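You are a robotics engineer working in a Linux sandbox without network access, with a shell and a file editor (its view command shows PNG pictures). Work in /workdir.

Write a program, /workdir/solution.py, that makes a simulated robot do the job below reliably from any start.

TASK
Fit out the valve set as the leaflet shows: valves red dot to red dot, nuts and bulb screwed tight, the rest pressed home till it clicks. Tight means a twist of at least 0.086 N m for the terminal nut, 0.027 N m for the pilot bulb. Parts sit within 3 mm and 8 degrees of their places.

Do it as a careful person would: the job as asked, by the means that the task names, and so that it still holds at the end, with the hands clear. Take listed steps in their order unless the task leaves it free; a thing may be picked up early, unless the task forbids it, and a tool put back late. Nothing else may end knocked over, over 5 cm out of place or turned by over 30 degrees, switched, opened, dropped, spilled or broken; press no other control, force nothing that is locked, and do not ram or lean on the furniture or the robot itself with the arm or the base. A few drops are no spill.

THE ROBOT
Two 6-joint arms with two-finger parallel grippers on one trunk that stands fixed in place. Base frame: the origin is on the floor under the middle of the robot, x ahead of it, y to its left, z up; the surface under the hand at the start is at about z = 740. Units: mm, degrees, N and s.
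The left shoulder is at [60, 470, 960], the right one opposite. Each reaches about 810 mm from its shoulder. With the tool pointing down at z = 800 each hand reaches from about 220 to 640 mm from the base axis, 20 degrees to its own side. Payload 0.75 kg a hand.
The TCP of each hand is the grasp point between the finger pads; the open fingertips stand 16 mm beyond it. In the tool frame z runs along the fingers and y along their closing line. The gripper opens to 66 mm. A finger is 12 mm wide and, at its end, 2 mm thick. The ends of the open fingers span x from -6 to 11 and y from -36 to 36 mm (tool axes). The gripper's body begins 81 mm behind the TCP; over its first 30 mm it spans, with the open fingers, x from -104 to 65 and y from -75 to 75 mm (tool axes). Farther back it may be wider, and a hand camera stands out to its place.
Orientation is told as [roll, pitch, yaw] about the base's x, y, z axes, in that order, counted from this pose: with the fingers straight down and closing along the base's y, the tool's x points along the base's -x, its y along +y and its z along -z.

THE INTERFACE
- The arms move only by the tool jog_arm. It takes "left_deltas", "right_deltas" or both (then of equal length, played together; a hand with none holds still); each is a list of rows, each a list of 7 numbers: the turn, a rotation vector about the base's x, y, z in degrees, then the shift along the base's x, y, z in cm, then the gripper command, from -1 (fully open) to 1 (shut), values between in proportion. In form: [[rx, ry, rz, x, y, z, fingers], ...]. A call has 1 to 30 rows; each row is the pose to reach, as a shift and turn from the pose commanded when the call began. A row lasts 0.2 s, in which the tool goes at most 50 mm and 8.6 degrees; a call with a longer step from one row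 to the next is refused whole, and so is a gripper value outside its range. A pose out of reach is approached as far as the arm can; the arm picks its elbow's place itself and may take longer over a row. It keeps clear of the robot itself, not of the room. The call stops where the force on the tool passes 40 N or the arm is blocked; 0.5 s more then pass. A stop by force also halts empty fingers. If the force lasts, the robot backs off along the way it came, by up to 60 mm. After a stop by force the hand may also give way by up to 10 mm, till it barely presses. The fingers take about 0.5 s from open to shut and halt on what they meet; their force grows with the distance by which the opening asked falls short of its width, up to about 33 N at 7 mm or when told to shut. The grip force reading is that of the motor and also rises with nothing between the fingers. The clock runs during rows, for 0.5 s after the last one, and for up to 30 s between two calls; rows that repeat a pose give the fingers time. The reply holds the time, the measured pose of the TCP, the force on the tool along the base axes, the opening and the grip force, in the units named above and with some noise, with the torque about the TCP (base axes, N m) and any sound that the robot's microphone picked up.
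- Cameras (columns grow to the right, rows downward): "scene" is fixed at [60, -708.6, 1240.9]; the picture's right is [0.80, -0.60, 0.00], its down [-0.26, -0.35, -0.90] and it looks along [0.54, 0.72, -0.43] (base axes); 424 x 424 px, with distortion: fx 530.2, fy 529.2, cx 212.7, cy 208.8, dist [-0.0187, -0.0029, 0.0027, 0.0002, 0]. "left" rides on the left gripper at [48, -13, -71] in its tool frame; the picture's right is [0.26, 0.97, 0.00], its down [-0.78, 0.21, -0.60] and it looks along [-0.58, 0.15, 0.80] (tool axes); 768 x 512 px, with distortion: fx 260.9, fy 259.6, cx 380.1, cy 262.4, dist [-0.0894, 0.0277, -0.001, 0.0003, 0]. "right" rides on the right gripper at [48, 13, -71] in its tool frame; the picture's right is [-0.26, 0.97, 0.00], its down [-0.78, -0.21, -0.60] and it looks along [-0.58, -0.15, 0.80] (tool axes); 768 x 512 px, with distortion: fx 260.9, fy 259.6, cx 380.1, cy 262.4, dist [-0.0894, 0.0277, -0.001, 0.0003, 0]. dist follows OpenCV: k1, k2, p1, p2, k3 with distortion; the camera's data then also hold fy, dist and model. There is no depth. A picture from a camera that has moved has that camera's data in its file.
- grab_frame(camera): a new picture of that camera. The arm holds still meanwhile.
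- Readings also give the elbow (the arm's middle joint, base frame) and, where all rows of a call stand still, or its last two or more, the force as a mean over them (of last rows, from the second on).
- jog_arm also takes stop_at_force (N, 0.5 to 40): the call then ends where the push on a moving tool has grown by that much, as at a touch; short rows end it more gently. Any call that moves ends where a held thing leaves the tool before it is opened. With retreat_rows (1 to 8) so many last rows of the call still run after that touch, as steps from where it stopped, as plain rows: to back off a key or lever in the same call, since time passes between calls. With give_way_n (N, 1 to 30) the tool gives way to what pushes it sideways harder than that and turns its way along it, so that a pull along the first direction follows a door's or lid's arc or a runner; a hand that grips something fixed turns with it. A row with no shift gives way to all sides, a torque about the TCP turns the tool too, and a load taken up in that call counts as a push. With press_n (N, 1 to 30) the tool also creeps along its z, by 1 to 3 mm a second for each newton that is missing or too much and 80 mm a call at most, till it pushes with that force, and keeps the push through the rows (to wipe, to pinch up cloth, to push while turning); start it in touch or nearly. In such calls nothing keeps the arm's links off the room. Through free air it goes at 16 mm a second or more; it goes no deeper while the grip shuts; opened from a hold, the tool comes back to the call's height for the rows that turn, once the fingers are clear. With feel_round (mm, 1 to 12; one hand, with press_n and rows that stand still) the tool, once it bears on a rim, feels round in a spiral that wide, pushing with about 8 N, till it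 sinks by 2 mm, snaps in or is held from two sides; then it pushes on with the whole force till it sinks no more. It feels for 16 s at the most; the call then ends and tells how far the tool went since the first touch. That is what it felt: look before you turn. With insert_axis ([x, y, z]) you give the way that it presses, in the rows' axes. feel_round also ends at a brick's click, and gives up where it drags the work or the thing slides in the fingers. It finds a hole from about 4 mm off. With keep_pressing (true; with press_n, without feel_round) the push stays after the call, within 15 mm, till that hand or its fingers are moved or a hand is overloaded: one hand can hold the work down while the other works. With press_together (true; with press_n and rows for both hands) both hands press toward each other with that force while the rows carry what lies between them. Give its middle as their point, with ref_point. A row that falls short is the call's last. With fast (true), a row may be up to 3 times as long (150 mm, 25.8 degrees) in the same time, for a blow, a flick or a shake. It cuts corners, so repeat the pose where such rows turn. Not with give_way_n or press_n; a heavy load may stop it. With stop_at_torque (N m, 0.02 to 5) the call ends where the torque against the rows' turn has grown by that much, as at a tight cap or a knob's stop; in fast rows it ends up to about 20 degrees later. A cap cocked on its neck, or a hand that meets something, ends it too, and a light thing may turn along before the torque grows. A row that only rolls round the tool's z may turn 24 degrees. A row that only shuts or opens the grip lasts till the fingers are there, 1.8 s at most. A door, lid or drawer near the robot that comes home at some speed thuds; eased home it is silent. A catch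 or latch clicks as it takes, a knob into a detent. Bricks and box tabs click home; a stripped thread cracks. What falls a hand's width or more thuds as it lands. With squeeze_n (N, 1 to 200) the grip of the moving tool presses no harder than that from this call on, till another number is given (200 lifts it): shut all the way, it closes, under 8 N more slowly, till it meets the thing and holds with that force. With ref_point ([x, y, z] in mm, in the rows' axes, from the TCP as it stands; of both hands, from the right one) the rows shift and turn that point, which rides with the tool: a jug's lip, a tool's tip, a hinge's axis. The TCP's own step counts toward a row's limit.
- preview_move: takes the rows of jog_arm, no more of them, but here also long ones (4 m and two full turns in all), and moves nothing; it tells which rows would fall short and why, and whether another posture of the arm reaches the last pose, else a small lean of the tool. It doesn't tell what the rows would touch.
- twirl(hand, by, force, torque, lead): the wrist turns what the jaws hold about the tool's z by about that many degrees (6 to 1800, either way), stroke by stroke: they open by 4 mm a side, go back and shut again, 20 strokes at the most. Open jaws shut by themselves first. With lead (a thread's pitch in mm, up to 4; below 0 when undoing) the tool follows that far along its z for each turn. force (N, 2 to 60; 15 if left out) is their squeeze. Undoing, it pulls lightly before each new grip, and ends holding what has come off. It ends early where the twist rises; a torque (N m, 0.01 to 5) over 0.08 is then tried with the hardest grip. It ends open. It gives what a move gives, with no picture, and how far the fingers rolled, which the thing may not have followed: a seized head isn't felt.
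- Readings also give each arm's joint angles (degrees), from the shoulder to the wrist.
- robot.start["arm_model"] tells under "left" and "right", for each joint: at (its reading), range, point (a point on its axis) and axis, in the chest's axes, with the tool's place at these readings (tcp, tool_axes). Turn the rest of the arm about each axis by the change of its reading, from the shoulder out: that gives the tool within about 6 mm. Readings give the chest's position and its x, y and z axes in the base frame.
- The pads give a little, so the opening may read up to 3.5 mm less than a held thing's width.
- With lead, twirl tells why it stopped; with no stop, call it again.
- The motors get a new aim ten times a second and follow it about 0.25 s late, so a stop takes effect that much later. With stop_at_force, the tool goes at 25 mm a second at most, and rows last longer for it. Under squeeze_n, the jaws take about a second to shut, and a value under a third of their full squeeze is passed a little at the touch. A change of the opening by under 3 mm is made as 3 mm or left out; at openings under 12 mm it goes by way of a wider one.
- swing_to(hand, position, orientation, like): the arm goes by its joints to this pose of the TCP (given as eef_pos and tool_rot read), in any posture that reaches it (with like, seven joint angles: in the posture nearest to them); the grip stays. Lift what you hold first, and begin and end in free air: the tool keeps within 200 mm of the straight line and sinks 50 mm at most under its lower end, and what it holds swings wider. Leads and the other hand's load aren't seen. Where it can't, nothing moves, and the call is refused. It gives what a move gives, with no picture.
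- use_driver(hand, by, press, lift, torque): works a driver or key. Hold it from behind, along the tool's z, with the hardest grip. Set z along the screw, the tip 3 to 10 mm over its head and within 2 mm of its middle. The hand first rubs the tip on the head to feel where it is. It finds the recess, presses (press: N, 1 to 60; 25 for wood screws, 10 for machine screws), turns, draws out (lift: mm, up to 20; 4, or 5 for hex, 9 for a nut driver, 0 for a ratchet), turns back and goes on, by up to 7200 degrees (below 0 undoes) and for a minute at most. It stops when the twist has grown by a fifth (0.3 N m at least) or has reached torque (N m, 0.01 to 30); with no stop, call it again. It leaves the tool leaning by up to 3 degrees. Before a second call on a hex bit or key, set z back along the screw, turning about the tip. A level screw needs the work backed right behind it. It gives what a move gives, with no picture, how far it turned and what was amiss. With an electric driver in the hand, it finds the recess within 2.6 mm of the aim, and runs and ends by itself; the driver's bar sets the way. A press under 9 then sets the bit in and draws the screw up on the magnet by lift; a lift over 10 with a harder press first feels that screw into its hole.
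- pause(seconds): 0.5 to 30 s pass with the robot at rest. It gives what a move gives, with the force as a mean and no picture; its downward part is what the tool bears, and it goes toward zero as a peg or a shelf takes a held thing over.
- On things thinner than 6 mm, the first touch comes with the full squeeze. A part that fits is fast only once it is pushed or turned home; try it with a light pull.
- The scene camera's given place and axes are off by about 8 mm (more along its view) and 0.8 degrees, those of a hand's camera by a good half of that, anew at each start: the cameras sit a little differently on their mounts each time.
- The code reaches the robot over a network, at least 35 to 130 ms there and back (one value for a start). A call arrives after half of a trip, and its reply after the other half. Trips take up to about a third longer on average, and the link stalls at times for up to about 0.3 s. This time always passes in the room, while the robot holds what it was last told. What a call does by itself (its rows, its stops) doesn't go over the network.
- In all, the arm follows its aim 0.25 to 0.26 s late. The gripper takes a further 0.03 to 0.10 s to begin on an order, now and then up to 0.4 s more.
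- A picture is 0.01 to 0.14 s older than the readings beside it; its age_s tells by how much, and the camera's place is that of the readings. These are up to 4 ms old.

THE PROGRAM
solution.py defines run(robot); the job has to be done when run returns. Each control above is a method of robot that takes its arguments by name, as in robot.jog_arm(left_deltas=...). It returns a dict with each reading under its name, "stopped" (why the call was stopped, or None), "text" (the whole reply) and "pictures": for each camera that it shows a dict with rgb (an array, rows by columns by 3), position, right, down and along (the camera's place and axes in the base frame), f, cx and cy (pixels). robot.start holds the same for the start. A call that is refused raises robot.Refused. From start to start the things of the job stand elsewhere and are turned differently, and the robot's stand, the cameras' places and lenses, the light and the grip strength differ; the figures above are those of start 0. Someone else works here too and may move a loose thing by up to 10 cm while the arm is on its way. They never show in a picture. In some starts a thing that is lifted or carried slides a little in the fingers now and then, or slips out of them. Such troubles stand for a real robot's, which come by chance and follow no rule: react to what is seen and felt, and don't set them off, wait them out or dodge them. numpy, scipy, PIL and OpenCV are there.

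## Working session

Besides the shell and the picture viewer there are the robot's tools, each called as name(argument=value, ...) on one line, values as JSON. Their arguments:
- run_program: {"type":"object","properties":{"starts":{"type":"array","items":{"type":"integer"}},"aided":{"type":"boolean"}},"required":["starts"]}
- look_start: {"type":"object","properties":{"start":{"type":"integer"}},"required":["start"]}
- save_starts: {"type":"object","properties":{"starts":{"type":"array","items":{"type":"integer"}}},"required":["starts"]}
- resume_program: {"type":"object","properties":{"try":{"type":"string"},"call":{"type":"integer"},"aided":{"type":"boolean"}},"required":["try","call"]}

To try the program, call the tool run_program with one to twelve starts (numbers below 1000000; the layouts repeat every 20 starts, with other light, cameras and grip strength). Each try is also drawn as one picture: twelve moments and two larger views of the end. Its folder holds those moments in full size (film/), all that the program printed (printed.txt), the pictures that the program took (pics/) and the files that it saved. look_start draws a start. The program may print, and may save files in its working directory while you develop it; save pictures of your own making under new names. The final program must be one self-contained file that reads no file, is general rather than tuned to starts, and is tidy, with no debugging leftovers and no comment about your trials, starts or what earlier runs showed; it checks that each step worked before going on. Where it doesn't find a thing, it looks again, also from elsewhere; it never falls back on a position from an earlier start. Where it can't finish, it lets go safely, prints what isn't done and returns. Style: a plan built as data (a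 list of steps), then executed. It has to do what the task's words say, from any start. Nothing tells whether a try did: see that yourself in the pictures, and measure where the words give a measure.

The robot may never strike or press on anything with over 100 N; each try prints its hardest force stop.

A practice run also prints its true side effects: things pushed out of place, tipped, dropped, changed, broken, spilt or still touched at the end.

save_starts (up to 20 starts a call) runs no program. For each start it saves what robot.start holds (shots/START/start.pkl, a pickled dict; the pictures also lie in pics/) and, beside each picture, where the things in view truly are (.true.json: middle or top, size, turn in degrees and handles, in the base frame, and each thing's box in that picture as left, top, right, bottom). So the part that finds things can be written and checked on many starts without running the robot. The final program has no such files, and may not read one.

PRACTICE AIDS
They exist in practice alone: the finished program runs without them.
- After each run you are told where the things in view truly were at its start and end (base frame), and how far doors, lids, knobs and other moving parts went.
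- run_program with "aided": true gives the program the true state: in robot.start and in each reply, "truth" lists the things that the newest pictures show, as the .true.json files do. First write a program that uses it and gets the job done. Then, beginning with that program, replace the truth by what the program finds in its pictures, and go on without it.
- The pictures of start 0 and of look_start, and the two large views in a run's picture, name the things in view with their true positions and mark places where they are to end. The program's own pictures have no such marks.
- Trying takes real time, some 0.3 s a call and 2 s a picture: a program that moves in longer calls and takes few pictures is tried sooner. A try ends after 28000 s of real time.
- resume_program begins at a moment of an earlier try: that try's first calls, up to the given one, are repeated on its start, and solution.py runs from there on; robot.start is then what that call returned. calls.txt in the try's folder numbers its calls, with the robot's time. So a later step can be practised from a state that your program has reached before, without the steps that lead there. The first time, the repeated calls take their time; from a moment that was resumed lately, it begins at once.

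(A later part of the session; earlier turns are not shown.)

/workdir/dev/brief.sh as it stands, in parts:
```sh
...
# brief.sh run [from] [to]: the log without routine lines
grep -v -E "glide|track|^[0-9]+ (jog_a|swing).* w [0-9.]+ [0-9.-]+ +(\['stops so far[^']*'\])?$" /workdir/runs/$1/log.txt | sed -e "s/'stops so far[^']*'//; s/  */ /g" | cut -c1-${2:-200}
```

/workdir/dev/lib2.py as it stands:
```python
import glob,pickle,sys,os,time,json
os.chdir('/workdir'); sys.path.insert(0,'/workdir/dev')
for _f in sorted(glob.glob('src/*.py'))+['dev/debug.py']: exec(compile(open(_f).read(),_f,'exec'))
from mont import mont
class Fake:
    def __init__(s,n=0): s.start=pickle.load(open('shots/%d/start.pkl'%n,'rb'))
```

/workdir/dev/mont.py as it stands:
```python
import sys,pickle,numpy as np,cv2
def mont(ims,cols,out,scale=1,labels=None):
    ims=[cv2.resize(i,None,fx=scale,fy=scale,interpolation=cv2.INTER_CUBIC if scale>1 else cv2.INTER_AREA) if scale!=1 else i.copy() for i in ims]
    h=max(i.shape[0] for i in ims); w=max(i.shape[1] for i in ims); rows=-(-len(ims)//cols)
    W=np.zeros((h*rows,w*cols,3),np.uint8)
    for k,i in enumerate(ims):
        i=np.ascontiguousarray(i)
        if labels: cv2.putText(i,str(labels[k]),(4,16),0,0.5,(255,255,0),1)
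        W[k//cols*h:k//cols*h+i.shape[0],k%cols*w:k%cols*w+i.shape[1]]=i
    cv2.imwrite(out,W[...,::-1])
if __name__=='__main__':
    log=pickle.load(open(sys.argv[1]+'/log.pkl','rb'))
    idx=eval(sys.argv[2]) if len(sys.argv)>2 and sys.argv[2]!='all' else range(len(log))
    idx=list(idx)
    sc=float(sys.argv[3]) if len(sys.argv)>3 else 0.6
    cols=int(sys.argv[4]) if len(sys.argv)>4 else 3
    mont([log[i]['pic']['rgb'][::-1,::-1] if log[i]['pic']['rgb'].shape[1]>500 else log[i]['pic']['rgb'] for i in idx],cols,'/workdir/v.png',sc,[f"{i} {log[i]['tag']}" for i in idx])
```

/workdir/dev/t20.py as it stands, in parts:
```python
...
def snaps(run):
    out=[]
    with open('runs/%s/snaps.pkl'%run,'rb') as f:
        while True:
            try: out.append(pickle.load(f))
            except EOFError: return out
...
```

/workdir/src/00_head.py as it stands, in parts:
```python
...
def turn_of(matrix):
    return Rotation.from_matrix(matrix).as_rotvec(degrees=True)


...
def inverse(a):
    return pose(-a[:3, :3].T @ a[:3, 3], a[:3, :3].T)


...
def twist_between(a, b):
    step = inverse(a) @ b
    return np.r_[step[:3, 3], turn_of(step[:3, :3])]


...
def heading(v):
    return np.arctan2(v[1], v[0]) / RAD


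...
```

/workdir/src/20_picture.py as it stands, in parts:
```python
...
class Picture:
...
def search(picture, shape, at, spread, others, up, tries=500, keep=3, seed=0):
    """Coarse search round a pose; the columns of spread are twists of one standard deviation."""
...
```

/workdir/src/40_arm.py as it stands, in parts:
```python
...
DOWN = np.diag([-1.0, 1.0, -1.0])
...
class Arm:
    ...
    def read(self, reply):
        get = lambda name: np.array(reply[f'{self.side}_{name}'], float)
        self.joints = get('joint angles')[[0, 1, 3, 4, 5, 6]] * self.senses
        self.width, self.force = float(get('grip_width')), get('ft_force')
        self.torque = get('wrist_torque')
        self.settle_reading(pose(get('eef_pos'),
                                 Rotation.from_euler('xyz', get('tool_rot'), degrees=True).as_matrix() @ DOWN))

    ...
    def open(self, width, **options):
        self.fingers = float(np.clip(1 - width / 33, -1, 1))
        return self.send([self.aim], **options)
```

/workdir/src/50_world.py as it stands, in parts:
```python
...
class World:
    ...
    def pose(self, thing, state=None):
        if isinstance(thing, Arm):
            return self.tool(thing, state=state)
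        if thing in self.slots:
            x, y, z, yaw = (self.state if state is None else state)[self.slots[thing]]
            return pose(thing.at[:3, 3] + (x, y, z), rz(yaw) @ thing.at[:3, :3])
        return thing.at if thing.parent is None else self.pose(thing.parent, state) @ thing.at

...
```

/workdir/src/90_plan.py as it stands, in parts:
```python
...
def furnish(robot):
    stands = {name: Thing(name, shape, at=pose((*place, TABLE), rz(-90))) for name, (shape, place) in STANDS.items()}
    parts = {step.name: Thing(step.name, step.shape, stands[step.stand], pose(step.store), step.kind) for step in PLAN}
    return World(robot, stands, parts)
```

```bash
cd /workdir; for s in 22 28; do echo "=== $s"; grep -E "=====|RAY|CONTACT|FELT|feel_round|SEATED" runs/015_start$s/log.txt | sed -E "s/ +/ /g; s/\{'press_n.*\} //; s/'stops so far[^']*'//" | cut -c1-330; done
```

```text
=== 22
 [16] ===== pilot bulb
 [29] RAY [-0.25 0.09 -0.96] shoulder [ 0.55 -0.78 0.31]
 [35] CONTACT peck (2.5, 0) read [1.03 2.19 7.57] pic [2.36 2.93 7.34] casefit [2.28 2.98 7.5 ] partfit [1.3 3.07 7.04] [ 2.59 -0.96] F [2.8 1.5 9.2]
36 jog_a r2 t44.0 [495.5, -211.3, 832.7] F [-1.0, -1.2, 0.4] T [0.04, -0.08, 0.06] w 14.8 10.0 stopped in row 2 (right hand): it sank and bears again, or is held from two sides; the commanded pose is now the measured one ['the right tool went since the first touch: [-1.6, 7.8, -6.0]', 'stopped in row 2 (right hand): it sank and 
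 [36] FELT joints-oldaim [ 0.63 1.54 -1.41 0.62 0.62 -0.61]
 [37] CONTACT felt read [-6.57 -0.25 1.69] pic [-5.61 0.5 1.74] casefit [-5.42 0.43 1.64] partfit [-2.12 0.59 3.37] [-10.07 -0.32] F [-1. -1.2 0.4]
 [45] CONTACT peck (0, -2.5) read [-0.95 -1.17 7.56] pic [ 0.14 -0.56 7. ] casefit [-0. -0.53 7.45] partfit [-0.12 -1.35 7.47] [0.41 1.54] F [-1.9 -0.2 4.9]
46 jog_a r2 t69.0 [492.5, -225.5, 825.3] F [0.4, 1.6, 8.2] T [0.02, 0.11, -0.06] w 14.9 10.4 ['the right tool went since the first touch: [0.4, -6.0, -10.8]']
 [46] FELT joints-oldaim [-0.65 0.37 2.08 1.34 -2.55 -2.06]
 [47] CONTACT felt read [ 4.41 0.01 -3.6 ] pic [ 5.47 0.76 -3.85] casefit [ 5.39 0.99 -3.38] partfit [ 0.65 1.72 -1.49] [ 6.76 -0.24] F [0.4 1.6 8.2]
 [56] CONTACT peck (0, 0) read [-1.3 1.02 3.68] pic [-0.15 1.73 3.51] casefit [-0.25 1.75 3.71] partfit [-0.79 1.59 4.5 ] [-0.93 0.08] F [ 0.7 -0.6 7.6]
 [61] SEATED 0.49 [ 0.99 0.07 -4.46 1.81 2.15 0.01]
 [61] ===== copper strap
 [75] RAY [-0.5 0.13 -0.85] shoulder [ 0.63 -0.71 0.32]
 [81] CONTACT peck (2.5, 0) read [1.65 0.87 8.38] pic [3.05 1.43 8.57] casefit [3.01 1.2 8.31] partfit [3.08 1.16 8.38] [-0.24 -0.4 ] F [-0.4 -0.3 5.6]
82 jog_a r2 t115.7 [429.9, -219.1, 823.1] F [2.9, 1.5, 0.5] T [0.02, 0.05, -0.07] w 10.8 33.6 ['the right tool went since the first touch: [-4.1, -21.7, -9.2]']
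 [82] FELT joints-oldaim [-1.77 -1.1 4.17 0.05 -1.81 -1.87]
 [83] CONTACT felt read [23.85 -1.42 -0.74] pic [24.8 -0.9 -0.86] casefit [24.37 -0.76 -1.7 ] partfit [24.32 -0.87 -0.21] [1.9 1.15] F [2.9 1.5 0.5]
 [91] CONTACT peck (0, -2.5) read [-1.17 -1.36 8.75] pic [-0.15 -0.76 8.56] casefit [ 0.04 -0.82 8.41] partfit [ 1.49 -1.28 10.78] [-1.72 -0.17] F [-2.9 -2.7 6.7]
92 jog_a r2 t130.2 [434.4, -191.7, 818.5] F [1.0, 1.2, 1.2] T [-0.14, 0.05, 0.04] w 10.8 32.8 stopped in row 2 (right hand): it sank and bears again, or is held from two sides; the commanded pose is now the measured one ['the right tool went since the first touch: [1.7, 1.7, -13.2]', 'stopped in row 2 (right hand): it sank and b
 [92] FELT joints-oldaim [ 0.15 1.74 0.22 -0.07 -1.34 -0.09]
 [93] CONTACT felt read [-3. 0.15 -4.64] pic [-1.99 0.63 -4.75] casefit [-1.76 0.87 -4.62] partfit [-2.26 0.74 -3.23] [4.06 0.92] F [1. 1.2 1.2]
 [103] CONTACT peck (0, 0) read [-2.48 0.02 0.59] pic [-1.36 0.61 0.71] casefit [-1.06 0.76 0.74] partfit [-0.99 0.88 1.09] [-0.77 -0.25] F [0.6 3. 2.4]
 [108] SEATED 0.65 [ 0.6 0.08 -0.35 -0.23 0.12 -0.61]
 [108] ===== left nut
 [120] RAY [-0.42 -0.15 -0.9 ] shoulder [ 0.66 -0.69 0.31]
 [126] CONTACT peck (2.5, 0) read [2.25 0.96 8.35] pic [3.32 2.42 8.21] casefit [3.16 2.32 7.73] partfit [3.33 2.37 8. ] [-0.02 -0.72] F [-2.5 -1.4 9.6]
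127 jog_a r2 t180.7 [435.6, -175.3, 833.7] F [6.8, 6.2, 7.3] T [-0.04, -0.01, -0.01] w 17.5 21.4 ['the right tool went since the first touch: [-1.1, -2.6, -1.5]']
 [127] FELT joints-oldaim [-0.13 -1.04 2.17 -0.05 -1.69 -1.45]
 [128] CONTACT felt read [4.87 0.28 6.84] pic [5.91 1.77 6.77] casefit [5.59 2.25 5.53] partfit [4.45 1.63 5.72] [6.14 2.04] F [6.8 6.2 7.3]
 [137] CONTACT peck (0, -2.5) read [-2.25 -0.9 2.66] pic [-0.78 -0.02 3.29] casefit [-0.97 0.22 2.61] partfit [-0.68 0.33 2.65] [-0.25 -0.87] F [-0.4 1.1 7.7]
 [143] CONTACT peck (0, 0) read [-1.63 1.91 8.38] pic [-0.67 3.05 9.07] casefit [-0.75 3.52 8.04] partfit [-0.86 3.43 7.39] [-0.43 -0.49] F [-0.8 0.1 9.4]
144 jog_a r2 t212.2 [433.1, -166.5, 830.1] F [-10.8, -10.5, 8.6] T [-0.04, -0.12, -0.08] w 17.6 19.3 ['the right tool went since the first touch: [-3.2, 0.0, -6.5]']
 [144] FELT joints-oldaim [ 0.12 0.98 -0.45 -0.31 0.97 -0.18]
 [145] CONTACT felt read [-1.22 -1.76 2.26] pic [-0.28 -0.52 2.57] casefit [-0.07 0.29 1.84] partfit [-0.65 0.15 2.54] [ 0.1 -0.14] F [-10.8 -10.5 8.6]
 [150] SEATED 0.58 [-0.42 0.19 4.02 0.84 1.14 -0. ]
 [150] ===== right nut
 [164] RAY [-0.43 -0.15 -0.89] shoulder [ 0.6 -0.73 0.33]
 [170] CONTACT peck (2.5, 0) read [1.81 1.42 8.21] pic [3.06 3.07 8.03] casefit [2.89 3.06 7.82] partfit [3.12 3.11 8.09] [-0.16 -0.52] F [-2. -1.7 10.3]
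171 jog_a r2 t256.0 [429.9, -220.7, 833.4] F [-4.5, -9.2, 5.8] T [-0.02, -0.08, -0.07] w 17.5 22.3 ['the right tool went since the first touch: [-1.3, -1.5, -2.2]']
 [171] FELT joints-oldaim [ 0.33 0.26 -0.21 -0.6 1.08 1.11]
 [172] CONTACT felt read [3.74 0.25 6.15] pic [4.94 1.7 6.07] casefit [4.7 1.83 5.65] partfit [3.84 1.35 6.15] [4.87 3.15] F [-4.5 -9.2 5.8]
 [181] CONTACT peck (0, -2.5) read [-2.29 -1.53 3.21] pic [-1.23 -0.27 3.41] casefit [-0.89 -0.13 3.29] partfit [-0.61 -0.04 3.82] [ 0.5 -0.21] F [-1.2 1.2 12.7]
 [187] CONTACT peck (0, 0) read [-0.34 2.05 8.23] pic [0.54 3.6 8.56] casefit [0.64 4.06 8.05] partfit [0.08 3.79 7.95] [2.93 1.17] F [ 0.1 -1.2 11. ]
188 jog_a r2 t286.9 [426.8, -212.7, 831.3] F [-0.8, -0.8, 2.0] T [0.0, -0.09, 0.03] w 17.3 18.8 stopped in row 2 (right hand): it sank and bears again, or is held from two sides; the commanded pose is now the measured one ['the right tool went since the first touch: [-3.7, 0.4, -5.0]', 'stopped in row 2 (right hand): it sank and
 [188] FELT joints-oldaim [-0.09 -0.58 1.92 -0.23 -2.01 0.08]
 [189] CONTACT felt read [-0.68 -1.36 3.29] pic [ 0.08 -0.13 3.43] casefit [0.12 0.34 3.05] partfit [0.03 0.16 4.25] [-1.7 -1.13] F [-0.8 -0.8 2. ]
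 [194] SEATED 0.76 [-0.28 0.03 4.24 0.97 -0.6 -0. ]
=== 28
 [16] ===== pilot bulb
 [30] RAY [-0.63 0.1 -0.77] shoulder [ 0.62 -0.74 0.27]
 [36] CONTACT peck (2.5, 0) read [2.79 0.23 6.74] pic [ 2.87 -0.62 6.25] casefit [ 2.67 -0.49 6.73] partfit [ 2.01 -0.5 6.78] [ 1.45 -0.22] F [-7.2 -4. 5.6]
37 jog_a r2 t49.6 [536.9, -119.3, 830.7] F [-2.3, -1.0, 0.0] T [0.02, -0.09, 0.0] w 15.0 9.9 stopped in row 2 (right hand): it sank and bears again, or is held from two sides; the commanded pose is now the measured one ['the right tool went since the first touch: [0.7, 4.3, -6.9]', 'stopped in row 2 (right hand): it sank and bea
 [37] FELT joints-oldaim [ 0.71 1.17 -0.05 -0.46 -0.82 0.99]
 [38] CONTACT felt read [-2.02 1.14 -0.32] pic [-1.6 -0.25 -0.38] casefit [-1.8 0.56 -0.17] partfit [-1.41 0.32 0.47] [-1.01 -0.06] F [-2.3 -1. 0. ]
 [46] CONTACT peck (0, -2.5) read [-1.26 -1.48 6.01] pic [-0.79 -2.89 5.88] casefit [-1.42 -1.33 5.95] partfit [-1.1 -1.19 6.19] [-0.18 -0.68] F [-6. -4.3 1.5]
 [53] CONTACT peck (0, 0) read [-0.39 0.51 1.23] pic [ 0.38 -1.46 1.39] casefit [ 0.07 -0.29 1.26] partfit [-0.99 -0.22 0.78] [1.47 0.06] F [0.7 0. 4.6]
 [58] SEATED 0.67 [-0.65 -0. 0.58 0.57 -1.58 0. ]
 [58] ===== copper strap
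 [71] RAY [-0.55 0.1 -0.83] shoulder [ 0.7 -0.66 0.27]
 [76] CONTACT peck (2.5, 0) read [ 3.18 2.23 10.89] pic [ 3.52 0.99 10.83] casefit [ 3.61 1.01 10.73] partfit [ 3.53 1.12 10.51] [ 0.54 -0.16] F [2.5 0.6 6.4]
77 jog_a r2 t104.1 [471.1, -97.0, 827.4] F [2.6, 1.8, 6.9] T [0.08, -0.03, 0.01] w 9.8 32.9 ['the right tool went since the first touch: [-1.4, 0.0, -3.0]']
 [77] FELT joints-oldaim [-0.32 -0.31 1.95 0. -1.89 0.88]
 [78] CONTACT felt read [3.17 0.56 7.93] pic [ 3.59 -0.39 7.65] casefit [ 3.61 -0.24 7.6 ] partfit [ 2.47 -0.55 9.04] [1.72 0.46] F [2.6 1.8 6.9]
 [86] CONTACT peck (0, -2.5) read [-1.38 -1.87 8.99] pic [-1.08 -3.02 8.99] casefit [-0.87 -3.04 8.92] partfit [ 0.57 -3.3 10.72] [-1. 0.2] F [1.4 0.5 5.9]
87 jog_a r2 t125.2 [471.6, -92.1, 815.1] F [-3.9, -3.3, -0.2] T [0.04, 0.0, -0.01] w 9.5 33.5 stopped in row 2 (right hand): it sank and bears again, or is held from two sides; the commanded pose is now the measured one ['the right tool went since the first touch: [3.0, 1.3, -13.0]', 'stopped in row 2 (right hand): it sank and b
 [87] FELT joints-oldaim [-0.05 2.21 -1.23 -0.26 -0.19 0.33]
 [88] CONTACT felt read [-3. 0.75 -4.02] pic [-2.47 -0.4 -3.84] casefit [-2.29 -0.1 -4.06] partfit [-2.39 0.14 -2.56] [1.36 0.64] F [-3.9 -3.3 -0.2]
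 [97] CONTACT peck (0, 0) read [-1.94 1.26 5.72] pic [-1.64 -0.21 5.8 ] casefit [-1.68 -0.11 5.55] partfit [-0.5 -0.2 7.23] [-2.19 -0.16] F [0.9 0.1 4.5]
98 jog_a r2 t152.6 [472.8, -93.4, 813.8] F [0.8, 6.2, 9.0] T [-0.08, 0.14, -0.02] w 9.2 33.3 ['the right tool went since the first touch: [0.9, -0.3, -2.6]']
 [98] FELT joints-oldaim [-0.35 1.02 0.37 0.38 -1.15 -2.14]
 [99] CONTACT felt read [-1.43 2.28 -4.11] pic [-1.1 0.95 -4.06] casefit [-1.34 1.01 -4.19] partfit [-0.65 0.83 -1.73] [ 0.64 -0.46] F [0.8 6.2 9. ]
 [104] SEATED 0.61 [ 0.15 -0.24 -0.55 0.12 0.42 -0.23]
 [104] ===== left nut
 [119] RAY [-0.58 -0.2 -0.79] shoulder [ 0.72 -0.64 0.26]
 [125] CONTACT peck (2.5, 0) read [1.71 0.66 7.89] pic [ 2.33 -0.93 8.22] casefit [ 2.28 -1.06 7.88] partfit [ 2.4 -1.08 7.98] [ 0. -0.13] F [1.8 1.6 8.6]
126 jog_a r2 t196.3 [474.1, -71.8, 830.5] F [3.9, 2.8, 3.8] T [0.05, -0.09, -0.01] w 17.5 22.0 stopped in row 2 (right hand): it sank and bears again, or is held from two sides; the commanded pose is now the measured one ['the right tool went since the first touch: [1.3, 3.6, -5.4]', 'stopped in row 2 (right hand): it sank and b
 [126] FELT joints-oldaim [ 0.51 2.39 -3.19 -0.14 2.19 0.95]
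 [127] CONTACT felt read [-2.03 1.2 2.65] pic [-1.02 -0.02 2.84] casefit [-1.18 -0.27 2.7 ] partfit [-1. -0.02 3.97] [ 0.56 -0.34] F [3.9 2.8 3.8]
 [135] CONTACT peck (0, -2.5) read [-0.88 -1.74 7.83] pic [-0.02 -3.3 8.01] casefit [-0.75 -2.93 7.58] partfit [-0.75 -2.86 7.76] [ 0.19 -0.53] F [ 0. -0.5 7.1]
136 jog_a r2 t221.5 [470.4, -71.2, 830.4] F [6.1, 5.8, 10.2] T [-0.06, -0.02, 0.06] w 17.5 18.8 ['the right tool went since the first touch: [0.8, 2.8, -5.8]']
 [136] FELT joints-oldaim [-0.25 0.26 1.11 0.36 -1.88 -0.75]
 [137] CONTACT felt read [-3.87 -0.84 2.34] pic [-3.08 -2.69 2.28] casefit [-4.14 -2.04 2.04] partfit [-5.41 -2.5 3.17] [6.15 2.01] F [ 6.1 5.8 10.2]
 [146] CONTACT peck (0, 0) read [-0.88 1.29 4.41] pic [ 1.59 -1.47 4.41] casefit [-0.96 -0.43 4.99] partfit [-1.23 -0.5 4.95] [0.37 0.25] F [-5.3 -3.4 8. ]
 [151] SEATED 0.67 [-0.28 -0.18 4.87 0.38 0.41 0. ]
 [151] ===== right nut
 [164] RAY [-0.46 -0.2 -0.87] shoulder [ 0.68 -0.68 0.28]
 [170] CONTACT peck (2.5, 0) read [2.54 0.8 8.2 ] pic [ 3.51 -0.66 8.45] casefit [ 3.25 -0.62 8.31] partfit [ 3.79 -0.31 9.22] [-0.04 0.03] F [-2.8 -2.3 8.2]
171 jog_a r2 t274.2 [465.2, -120.6, 829.4] F [-0.2, -0.6, 2.2] T [0.06, -0.1, -0.04] w 17.5 19.7 stopped in row 2 (right hand): it sank and bears again, or is held from two sides; the commanded pose is now the measured one ['the right tool went since the first touch: [0.5, 4.1, -5.1]', 'stopped in row 2 (right hand): it sank and
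 [171] FELT joints-oldaim [ 0.3 2.1 -2.78 -0.21 2.61 1.3 ]
 [172] CONTACT felt read [-1.2 0.59 3.23] pic [-0.27 -0.86 3.03] casefit [-0.58 -0.72 3.18] partfit [ 0.04 -0.38 4.88] [-0.7 0.98] F [-0.2 -0.6 2.2]
 [180] CONTACT peck (0, -2.5) read [-0.4 -1.71 8.29] pic [ 0.67 -3.14 8.35] casefit [ 0.35 -2.66 8.48] partfit [ 0.43 -2.67 8.59] [ 0.06 -0.11] F [-1.4 -1.7 7.1]
181 jog_a r2 t294.8 [463.6, -120.7, 828.1] F [-1.4, -0.8, 1.5] T [-0.04, -0.11, 0.01] w 17.5 19.6 stopped in row 2 (right hand): it sank and bears again, or is held from two sides; the commanded pose is now the measured one ['the right tool went since the first touch: [1.8, 0.6, -5.6]', 'stopped in row 2 (right hand): it sank an
 [181] FELT joints-oldaim [-0.34 -0.03 1.34 0.27 -1.94 -0.68]
 [182] CONTACT felt read [-1.3 0.19 2.79] pic [-0.46 -1.4 3.03] casefit [-0.88 -0.54 2.85] partfit [-0.19 -0.31 4.81] [0.4 0.19] F [-1.4 -0.8 1.5]
 [191] CONTACT peck (0, 0) read [-1.08 0.16 4.48] pic [ 0.1 -1.53 4.32] casefit [-0.46 -0.36 4.36] partfit [-0.1 -0.27 4.79] [-0.41 -0.4 ] F [ 1.4 0.4 10.4]
 [196] SEATED 0.76 [ 0.01 -0.72 4.74 -0.61 -0.3 -0. ]
```

```bash
cd /workdir/dev; python - <<'E'
from lib2 import *
for n in (0,2,8,14,17):
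    W=furnish(Fake(n))
    for a in W.arms.values():
        s=Fake(n).start; raw=pose(s[a.side+'_eef_pos'],Rotation.from_euler('xyz',s[a.side+'_tool_rot'],degrees=True).as_matrix()@DOWN)
        m=inverse(raw)@Picture(s['pictures'][a.side]).told
        print(n,a.side,a.told_mount[:3,3],turn_of(a.told_mount[:3,:3]),'raw',m[:3,3],turn_of(m[:3,:3]),'settle',twist_between(raw,a.told))
import re
for run in ('015_start22','015_start28'):
    calls=[l.split() for l in open('runs/%s/calls.txt'%run) if l[0].isdigit()]
    g=[int(c[0]) for c in calls if c[-1]=='grab_frame']; fs=sorted(f for f in glob.glob('runs/%s/pics/*.json'%run) if not os.path.basename(f).startswith('000') and 'true' not in f)
    log={int(l.split()[0]):l for l in open('runs/%s/log.txt'%run) if l[0].isdigit()}
    from t20 import snaps
    S=snaps(run); print(run,S[0]['arms']['right']['told_mount'][:3,3],turn_of(S[0]['arms']['right']['told_mount'][:3,:3]))
    for c,f in list(zip(g,fs))[::5]:
        j=json.load(open(f))
        if c-1 in log and 'right' in f and ' r' in log[c-1][:14]:
            p=np.array(eval(re.search(r'\[[^\]]*\]',log[c-1]).group())); 
            cam=pose(j['position'],np.array([j['right'],j['down'],j['along']]).T); t=cam@inverse(S[0]['arms']['right']['told_mount'])
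            print(c,'base',t[:3,3]-p,'tool',t[:3,:3].T@(t[:3,3]-p),'heading %.0f'%heading(-t[:,0]))
E
```

```text
0 left [ 48.25 -12.37 -70.77] [-31.07 -24.02  72.38] raw [ 48.24 -12.31 -70.78] [-31.04 -24.03  72.41] settle [-0.    0.    0.    0.02  0.01  0.03]
0 right [ 47.32  12.58 -70.85] [-25.61 -33.45 100.76] raw [ 47.29  12.57 -70.87] [-25.59 -33.43 100.77] settle [-0.    0.   -0.   -0.    0.02 -0.  ]
2 left [ 47.86 -12.88 -70.97] [-31.19 -23.94  72.45] raw [ 47.82 -12.88 -71.  ] [-31.18 -23.91  72.46] settle [-0.   -0.   -0.   -0.    0.03 -0.  ]
2 right [ 48.86  12.11 -70.75] [-25.66 -33.31 100.88] raw [ 48.82  12.08 -70.78] [-25.65 -33.27 100.88] settle [-0.   -0.   -0.   -0.01  0.03 -0.01]
8 left [ 47.39 -12.62 -71.22] [-31.21 -23.99  72.47] raw [ 47.4  -12.62 -71.22] [-31.21 -23.99  72.47] settle [ 0.01  0.   -0.   -0.   -0.   -0.  ]
8 right [ 48.76  11.99 -71.09] [-25.72 -33.37 100.93] raw [ 48.7   12.01 -71.13] [-25.67 -33.35 100.91] settle [-0.01  0.01 -0.01  0.03  0.05 -0.02]
14 left [ 48.51 -12.98 -70.88] [-31.12 -24.02  72.49] raw [ 48.52 -13.01 -70.88] [-31.15 -24.01  72.5 ] settle [-0.    0.   -0.01 -0.03 -0.    0.01]
14 right [ 48.13  13.37 -70.92] [-25.6  -33.37 100.85] raw [ 48.12  13.35 -70.94] [-25.59 -33.35 100.84] settle [ 0.   -0.   -0.   -0.    0.02 -0.02]
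17 left [ 48.42 -12.18 -70.82] [-31.27 -24.1   72.47] raw [ 48.39 -12.18 -70.84] [-31.26 -24.08  72.5 ] settle [-0.   -0.   -0.01 -0.01  0.03  0.02]
17 right [ 47.28  12.84 -71.15] [-25.77 -33.48 100.85] raw [ 47.3   12.82 -71.14] [-25.78 -33.48 100.83] settle [ 0.    0.   -0.   -0.   -0.01 -0.02]
015_start22 [ 46.97  12.46 -70.9 ] [-25.83 -33.4  100.8 ]
29 base [ 0.55 -1.47  0.32] tool [ 1.44 -0.7  -0.12] heading 84
45 base [ 0.49 -1.13 -0.54] tool [ 1.15 -0.62  0.33] heading 84
64 base [ 0.79 -1.22 -0.18] tool [ 1.27 -0.72  0.06] heading 93
81 base [ 0.43 -1.46  0.18] tool [ 1.39 -0.61 -0.25] heading 83
97 base [ 0.7  -1.2  -0.25] tool [ 1.09 -0.85  0.28] heading 82
117 base [ 0.06 -0.31 -0.27] tool [ 0.06 -0.31  0.28] heading 19
132 base [ 1.29 -1.25 -0.06] tool [ 1.72 -0.52  0.02] heading 119
150 base [ 1.15 -1.45  0.12] tool [ 1.82 -0.28  0.18] heading 120
166 base [ 1.51 -1.29 -0.08] tool [ 1.87 -0.68  0.03] heading 119
183 base [ 1.28 -0.92  0.24] tool [ 1.45 -0.67 -0.02] heading 119
015_start28 [ 48.54  12.17 -70.85] [-25.62 -33.36 100.75]
30 base [-1.07 -0.07  0.2 ] tool [ 0.04  1.06 -0.24] heading 88
46 base [-0.87 -0.21 -0.18] tool [0.28 0.86 0.14] heading 87
63 base [-1.61  0.07 -0.09] tool [-0.04  1.62  0.09] heading 89
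78 base [-0.9  -0.34 -0.26] tool [0.44 0.88 0.19] heading 85
97 base [-1.4  -0.2   0.13] tool [ 0.31  1.38 -0.16] heading 86
116 base [-0.38  0.23  0.15] tool [ 0.18  0.39 -0.19] heading 30
131 base [-1.69 -0.81  0.02] tool [0.03 1.88 0.01] heading 114
151 base [-1.54 -0.95  0.39] tool [-0.06  1.79 -0.47] heading 115
166 base [-1.31 -0.68 -0.05] tool [-0.12  1.47  0.06] heading 122
182 base [-1.52 -0.62  0.29] tool [-0.3   1.61 -0.28] heading 123
```

```bash
cd /workdir/dev; cat > t21.py <<'E'
from t20 import *
def pics(run):
    calls=[l.split() for l in open('runs/%s/calls.txt'%run) if l[0].isdigit()]
    g=[int(c[0]) for c in calls if c[-1]=='grab_frame']; fs=sorted(f for f in glob.glob('runs/%s/pics/*.json'%run) if not os.path.basename(f).startswith('000') and 'true' not in f)
    return dict(zip(g,fs))
if __name__=='__main__':
  for run in sys.argv[1:]:
    text=open('runs/%s/log.txt'%run).read().splitlines()
    log={int(l.split()[0]):l for l in text if l[0].isdigit()}; S=snaps(run)
    for side in ('right','left'):
        A=[];y=[]; M=S[0]['arms'][side]['told_mount']
        for c,f in pics(run).items():
            if c-1 in log and side in f and log[c-1].split()[2][0]==side[0]:
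                j=json.load(open(f)); p=np.array(eval(re.search(r'\[[^\]]*\]',log[c-1]).group()))
                R=np.array([j['right'],j['down'],j['along']]).T@M[:3,:3].T; A.append(np.c_[R,-np.eye(3)]); y.append(j['position']-p)
        if len(A)<12: continue
        A=np.concatenate(A); y=np.concatenate(y); x=np.linalg.lstsq(A,y,rcond=None)[0]; r=(y-A@x).reshape(-1,3)
        e=[np.array(re.search(r'err \[([^\]]*)\]',l).group(1).split(),float) for k,l in enumerate(text) if 'glide err' in l and text[k-1].split()[2][0]==side[0]]
        e=np.array(e); e=e[abs(e[:,2])<1.5]
        print(run,side,'M',x[:3],'b',x[3:],'res',r.std(0),len(r),'glide',np.median(e,0),e.std(0))
E
python t21.py 014_start34 014_start22 014_start23 014_start28 014_start37 015_start22 015_start28 015_start37; head -30 ../runs/015_start22/calls.txt | cut -c1-200;  cat ../runs/015_start22/pics/004_right.json
```

```text
014_start34 right M [ 83.47 -42.2  241.43] b [  60.67  -14.11 -309.14] res [ 66.97 125.84  32.85] 99 glide [-0.1   0.19  0.11] [0.58 0.66 0.66]
014_start34 left M [  6.91 -82.22  -3.47] b [ 55.02 -92.22 -51.51] res [ 87.17 158.38  41.12] 31 glide [-0.13  0.08 -0.11] [0.69 0.73 0.71]
014_start22 right M [ 48.17  12.64 -70.94] b [-0.88  0.02  0.08] res [0.16 0.15 0.16] 63 glide [0.46 0.33 0.26] [0.79 0.81 0.77]
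014_start23 right M [ 47.97  12.87 -70.89] b [ 0.16 -0.57  0.11] res [0.2  0.18 0.16] 108 glide [ 0.11 -0.04 -0.04] [0.77 0.55 0.77]
014_start23 left M [ 48.69 -12.26 -70.57] b [ 0.05  0.92 -0.2 ] res [0.15 0.16 0.15] 17 glide [0.24 0.11 0.36] [0.86 0.64 0.56]
014_start28 right M [ 48.05  12.79 -70.61] b [ 0.66  0.8  -0.19] res [0.2  0.18 0.17] 102 glide [ 0.3  -0.11  0.15] [0.76 0.65 0.74]
014_start37 right M [ 48.17  12.62 -70.81] b [ 0.31  0.86 -0.06] res [0.31 0.25 0.18] 21 glide [ 0.24 -0.48  0.17] [0.88 0.99 0.62]
015_start22 right M [ 48.16  12.72 -70.77] b [-0.94  0.05 -0.07] res [0.18 0.18 0.13] 56 glide [0.22 0.29 0.22] [0.76 0.88 0.67]
015_start28 right M [ 48.07  12.78 -70.51] b [ 0.63  0.83 -0.29] res [0.24 0.17 0.21] 56 glide [ 0.25 -0.16 -0.18] [0.68 0.67 0.68]
015_start37 right M [ 48.25  12.65 -70.54] b [ 0.23  0.98 -0.3 ] res [0.39 0.36 0.15] 55 glide [ 0.1  -0.11  0.29] [0.91 0.93 0.71]
1 1.6 s swing_to
2 1.6 s grab_frame
3 3.5 s swing_to
4 3.6 s grab_frame
5 6.0 s swing_to
6 6.1 s grab_frame
7 7.9 s swing_to
8 9.6 s swing_to
9 9.6 s grab_frame
10 11.2 s swing_to
11 11.3 s grab_frame
12 13.0 s swing_to
13 15.1 s swing_to
14 15.1 s grab_frame
15 16.9 s swing_to
16 16.9 s grab_frame
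17 18.7 s swing_to
18 19.7 s jog_arm
19 21.4 s swing_to
20 21.4 s grab_frame
21 22.9 s jog_arm
22 23.0 s grab_frame
23 24.6 s jog_arm
24 25.7 s jog_arm
25 27.3 s jog_arm
26 29.1 s jog_arm
27 29.2 s grab_frame
28 30.9 s swing_to
29 30.9 s grab_frame
30 32.5 s jog_arm
{"position": [353.1, -267.4, 1068.4], "right": [0.2519, 0.9666, 0.0466], "down": [0.678, -0.2106, 0.7043], "along": [0.6906, -0.1458, -0.7084], "f": 260.9, "cx": 380.1, "cy": 262.4, "fy": 259.6, "dist": [-0.0894, 0.0277, -0.001, 0.0003, 0], "model": "radial", "age_s": 0.024}
```

```bash
cd /workdir; for s in 22 28; do sed -n '/===== left nut/,/===== right nut/p' runs/015_start$s/log.txt | grep -E "glide|STATE|CONTACT peck|swing" | sed -E 's/ +/ /g; s/rot \[[^]]*\]//; s/tilt.*//' | cut -c1-150 | tail -42; echo; done
```

```text
 [118] glide err [-0.68 0.08 0.27]  q [ 20.63 23.04 104.35 -2.1 49.57 3.09] e [-0.06 1.61 1. 0.08 -0. -0.08]
119 swing r t158.3 [434.9, -170.8, 862.9] F [-5.2, -5.0, 0.1] T [0.03, -0.04, -0.04] w 17.5 21.6 
 [121] glide err [-0.85 0.87 0.23]  q [ 38.42 33.73 82.64 0.79 64.74 -80.95] e [ 0.31 0.36 0.96 -0.3 0.08 0.55]
 [123] glide err [0.74 0.45 0.25]  q [ 37.82 34.25 82.57 1.3 64.8 -81.88] e [ 0.27 0.5 0.24 -0.12 0. 0.27]
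 [123] STATE [ 1.98 0.73 12.55] 
 [124] glide err [ 0.69 -0.07 1.64]  q [ 37.77 34.44 83.09 1.33 63.91 -81.93] e [ 0.23 0.2 0.29 -0.12 0.02 0.28]
 [124] STATE [2.46 0.78 8.44] 
 [125] glide err [0.9 0.13 5.05]  q [ 37.78 34.45 83.1 1.32 63.8 -81.92] e [ 0.05 -0.12 0.15 -0.14 0.4 0.32]
 [125] STATE [2.23 0.99 8.35] 
 [125] STATE [2.23 0.99 8.35] 
 [126] STATE [3.3 2.46 8.21] 
 [126] CONTACT peck (2.5, 0) read [2.25 0.96 8.35] pic [3.32 2.42 8.21] casefit [3.16 2.32 7.73] partfit [3.33 2.37 8. ] [-0.02 -0.72] F [-2.5 -1.4 9.
 [127] STATE [4.78 0.38 6.84] 
 [128] STATE [5.81 1.88 6.77] 
 [129] glide err [-7.16 -5.21 -9.31]  q [ 37.38 32.24 85.17 1.4 64.85 -82.97] e [-0.21 2.4 2.05 0.23 0.33 0.38]
130 swing r t183.1 [438.3, -173.0, 862.0] F [-3.9, -3.5, -0.7] T [0.05, -0.04, 0.04] w 17.5 21.7 
 [131] glide err [ 1.5 -0.54 0.67]  q [ 37.95 33.97 82.04 1.14 65.35 -81.46] e [-0.38 0.31 0.3 -0.05 -0.16 -0.11]
 [133] glide err [-0.34 0.88 -0.34]  q [ 42.08 35.7 80.24 -7.89 68.11 -73.88] e [-0.23 0.63 0.6 0.26 0.22 -0.33]
 [133] STATE [-0.84 -2.99 11.95] 
 [134] glide err [0.4 0.83 0.36]  q [ 42.07 35.95 80.8 -8.08 66.9 -73.7 ] e [-0.06 0.39 0.22 0.1 -0.07 -0.24]
 [134] STATE [-0.93 -2.12 7.15] 
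 [135] glide err [1.23 1.62 0.87]  q [ 42.08 36.25 80.86 -8.13 66.26 -73.71] e [ 0.05 0.38 0.12 0.07 -0.23 -0.31]
 [135] STATE [-1.85 -1.28 4.16] 
 [136] glide err [1.63 1.99 3.67]  q [ 42.08 36.37 80.95 -8.15 65.88 -73.69] e [ 0.15 0.11 0.02 0.07 -0.03 -0.35]
 [136] STATE [-2.3 -0.86 2.66] 
 [136] STATE [-2.3 -0.86 2.66] 
 [137] STATE [-0.82 0.02 3.29] 
 [137] CONTACT peck (0, -2.5) read [-2.25 -0.9 2.66] pic [-0.78 -0.02 3.29] casefit [-0.97 0.22 2.61] partfit [-0.68 0.33 2.65] [-0.25 -0.87] F [-0.4 
 [138] glide err [-1.84 2.09 0.1 ]  q [ 42.1 35.28 80.04 -7.92 68.27 -73.85] e [ 0.35 1.79 1.15 0.17 -0.36 0.34]
 [140] glide err [-0.08 0.45 -1.13]  q [ 42.63 36.34 79.47 -9.61 69. -72.47] e [-0.28 0.73 0.58 0.24 0.21 -0.35]
 [140] STATE [-0.41 -0.21 11.16] 
 [141] glide err [1.64 1.11 1.88]  q [ 42.63 36.5 79.69 -9.88 68.06 -72.1 ] e [-0.28 0.41 -0.13 0.02 0.17 -0.09]
 [141] STATE [-1.31 1.63 8.68] 
 [142] glide err [1.94 1.4 5.09]  q [ 42.63 36.52 79.71 -9.9 67.9 -72.08] e [-0.27 0.12 -0.28 -0.06 0.49 0.11]
 [142] STATE [-1.65 1.95 8.39] 
 [142] STATE [-1.65 1.95 8.39] 
 [143] STATE [-0.7 3.1 9.07] 
 [143] CONTACT peck (0, 0) read [-1.63 1.91 8.38] pic [-0.67 3.05 9.07] casefit [-0.75 3.52 8.04] partfit [-0.86 3.43 7.39] [-0.43 -0.49] F [-0.8 0.1 
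 [144] STATE [-1.14 -1.79 2.26] 
 [145] STATE [-0.21 -0.54 2.57] 
 [148] glide err [ 1.92 2.94 -8.86]  q [ 42.96 36.74 77.04 -9.54 70.87 -73.53] e [ 0.08 3.27 0.34 0.18 -0.87 -0.01]
149 swing r t216.5 [438.1, -160.3, 847.5] F [1.6, 1.4, -0.4] T [-0.04, 0.01, -0.02] w 28.6 0.0 

 [120] glide err [1.21 0.98 2.06]  q [ 40.18 50.95 50.55 10.85 76.35 -76.56] e [ 0.16 0.51 0.59 -0.2 0.07 0.19]
 [122] glide err [-0.59 0.85 -0.62]  q [ 40.1 50.99 51.84 10.88 75.67 -76.98] e [0.35 0.64 0.2 0.03 0.07 0.04]
 [122] STATE [ 1.68 -0.67 11.68] 
 [123] glide err [0.32 0.65 1.39]  q [ 40.06 51.07 52.37 10.81 74.76 -77. ] e [ 0.32 0.37 0.33 0.01 -0.09 -0.04]
 [123] STATE [1.75 0.37 8.19] 
 [124] glide err [0.63 0.66 4.59]  q [ 40.03 51.05 52.49 10.87 74.57 -76.98] e [ 0.28 0.11 0.2 -0.04 0.17 0.12]
 [124] STATE [1.68 0.69 7.89] 
 [124] STATE [1.68 0.69 7.89] 
 [125] STATE [ 2.32 -0.93 8.22] 
 [125] CONTACT peck (2.5, 0) read [1.71 0.66 7.89] pic [ 2.33 -0.93 8.22] casefit [ 2.28 -1.06 7.88] partfit [ 2.4 -1.08 7.98] [ 0. -0.13] F [1.8 1.6 
 [126] STATE [-1.99 1.16 2.65] 
 [127] STATE [-0.96 -0.09 2.84] 
 [128] glide err [-0.18 -0.39 -3.11]  q [ 40.27 51.94 48.45 10.62 78.75 -75.64] e [ 0.01 2.15 1.64 0.01 -0.81 -0.23]
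129 swing r t199.0 [473.4, -73.3, 852.8] F [9.9, 6.4, -2.0] T [0.05, 0.05, -0.03] w 17.5 19.4 
 [130] glide err [0.52 0.11 0.84]  q [ 40.24 51.1 50.47 10.54 76.71 -76.55] e [ 0.14 2.22 0.04 -0.28 0.21 0.11]
 [132] glide err [-0.13 -0.62 -0.69]  q [ 40.64 52.72 48.35 9.83 79.72 -75.17] e [-0.27 0.6 0.93 -0.03 0.02 -0.2 ]
 [132] STATE [ 0.7 -2.6 11.61] 
 [133] glide err [ 0.19 -0.3 1.11]  q [ 40.64 53.1 48.34 9.84 79.39 -75.25] e [-0.27 0.66 -0.18 -0.2 0.6 0.3 ]
 [133] STATE [ 0.37 -2.31 7.91] 
 [134] glide err [0.79 0.79 4.53]  q [ 40.65 53.12 48.32 9.96 79.06 -75.37] e [-0.26 0.49 -0.46 -0.1 0.75 0.27]
 [134] STATE [-0.89 -1.73 7.83] 
 [134] STATE [-0.89 -1.73 7.83] 
 [135] STATE [-0.01 -3.31 8.01] 
 [135] CONTACT peck (0, -2.5) read [-0.88 -1.74 7.83] pic [-0.02 -3.3 8.01] casefit [-0.75 -2.93 7.58] partfit [-0.75 -2.86 7.76] [ 0.19 -0.53] F [ 0.
 [136] STATE [-4. -0.77 2.34] 
 [137] STATE [-3.19 -2.64 2.28] 
 [138] glide err [ -1.06 -0.93 -18.12]  q [ 40.81 52.65 50. 10.15 77.27 -76.16] e [ 0.15 3.28 2.35 -0.13 -2.13 -0.51]
139 swing r t224.1 [469.3, -72.1, 860.1] F [-2.6, -2.1, -1.6] T [0.04, 0.05, 0.08] w 17.5 19.1 
 [140] glide err [-0.56 -0.66 -0.25]  q [ 40.44 52.51 47.84 9.92 79.98 -75.37] e [ 0.25 0.03 1.3 -0.03 -0.66 0.04]
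 [142] glide err [ 2.83 -2.29 0.7 ]  q [ 30.6 47.7 66.56 41.6 66.44 -100.5 ] e [ 0.08 0.73 -0.11 -0.78 0.19 0.53]
 [142] STATE [ 2.18 3.17 12.94] 
 [143] glide err [ 2.54 -1.49 2.01]  q [ 30.6 48.17 66.64 42.06 66.08 -101.1 ] e [-0.45 0.44 -0.16 -0.51 0.31 0.42]
 [143] STATE [1.33 2.77 8.77] 
 [144] glide err [1.18 0.74 1.22]  q [ 30.85 48.51 66.93 42.43 65.38 -101.6 ] e [-0.2 0.45 0.05 -0.27 -0.08 0.24]
 [144] STATE [-0.85 1.27 4.5 ] 
 [145] glide err [1.28 0.73 5.41]  q [ 30.78 48.6 66.87 42.64 65.5 -101.77] e [ 0.02 0.12 -0.08 -0.21 0.39 0.44]
 [145] STATE [-0.9 1.32 4.41] 
 [145] STATE [-0.9 1.32 4.41] 
 [146] STATE [ 1.59 -1.48 4.41] 
 [146] CONTACT peck (0, 0) read [-0.88 1.29 4.41] pic [ 1.59 -1.47 4.41] casefit [-0.96 -0.43 4.99] partfit [-1.23 -0.5 4.95] [0.37 0.25] F [-5.3 -3.4
 [149] glide err [ 0.13 -0.67 -1.07]  q [ 30.79 45.86 66.03 41.07 68.08 -99.27] e [ 0.02 2.13 1.02 -0.22 -0.21 -0.4 ]
150 swing r t236.5 [472.4, -83.3, 856.5] F [-3.0, -1.5, -1.0] T [0.08, -0.04, -0.01] w 28.5 0.1 
```

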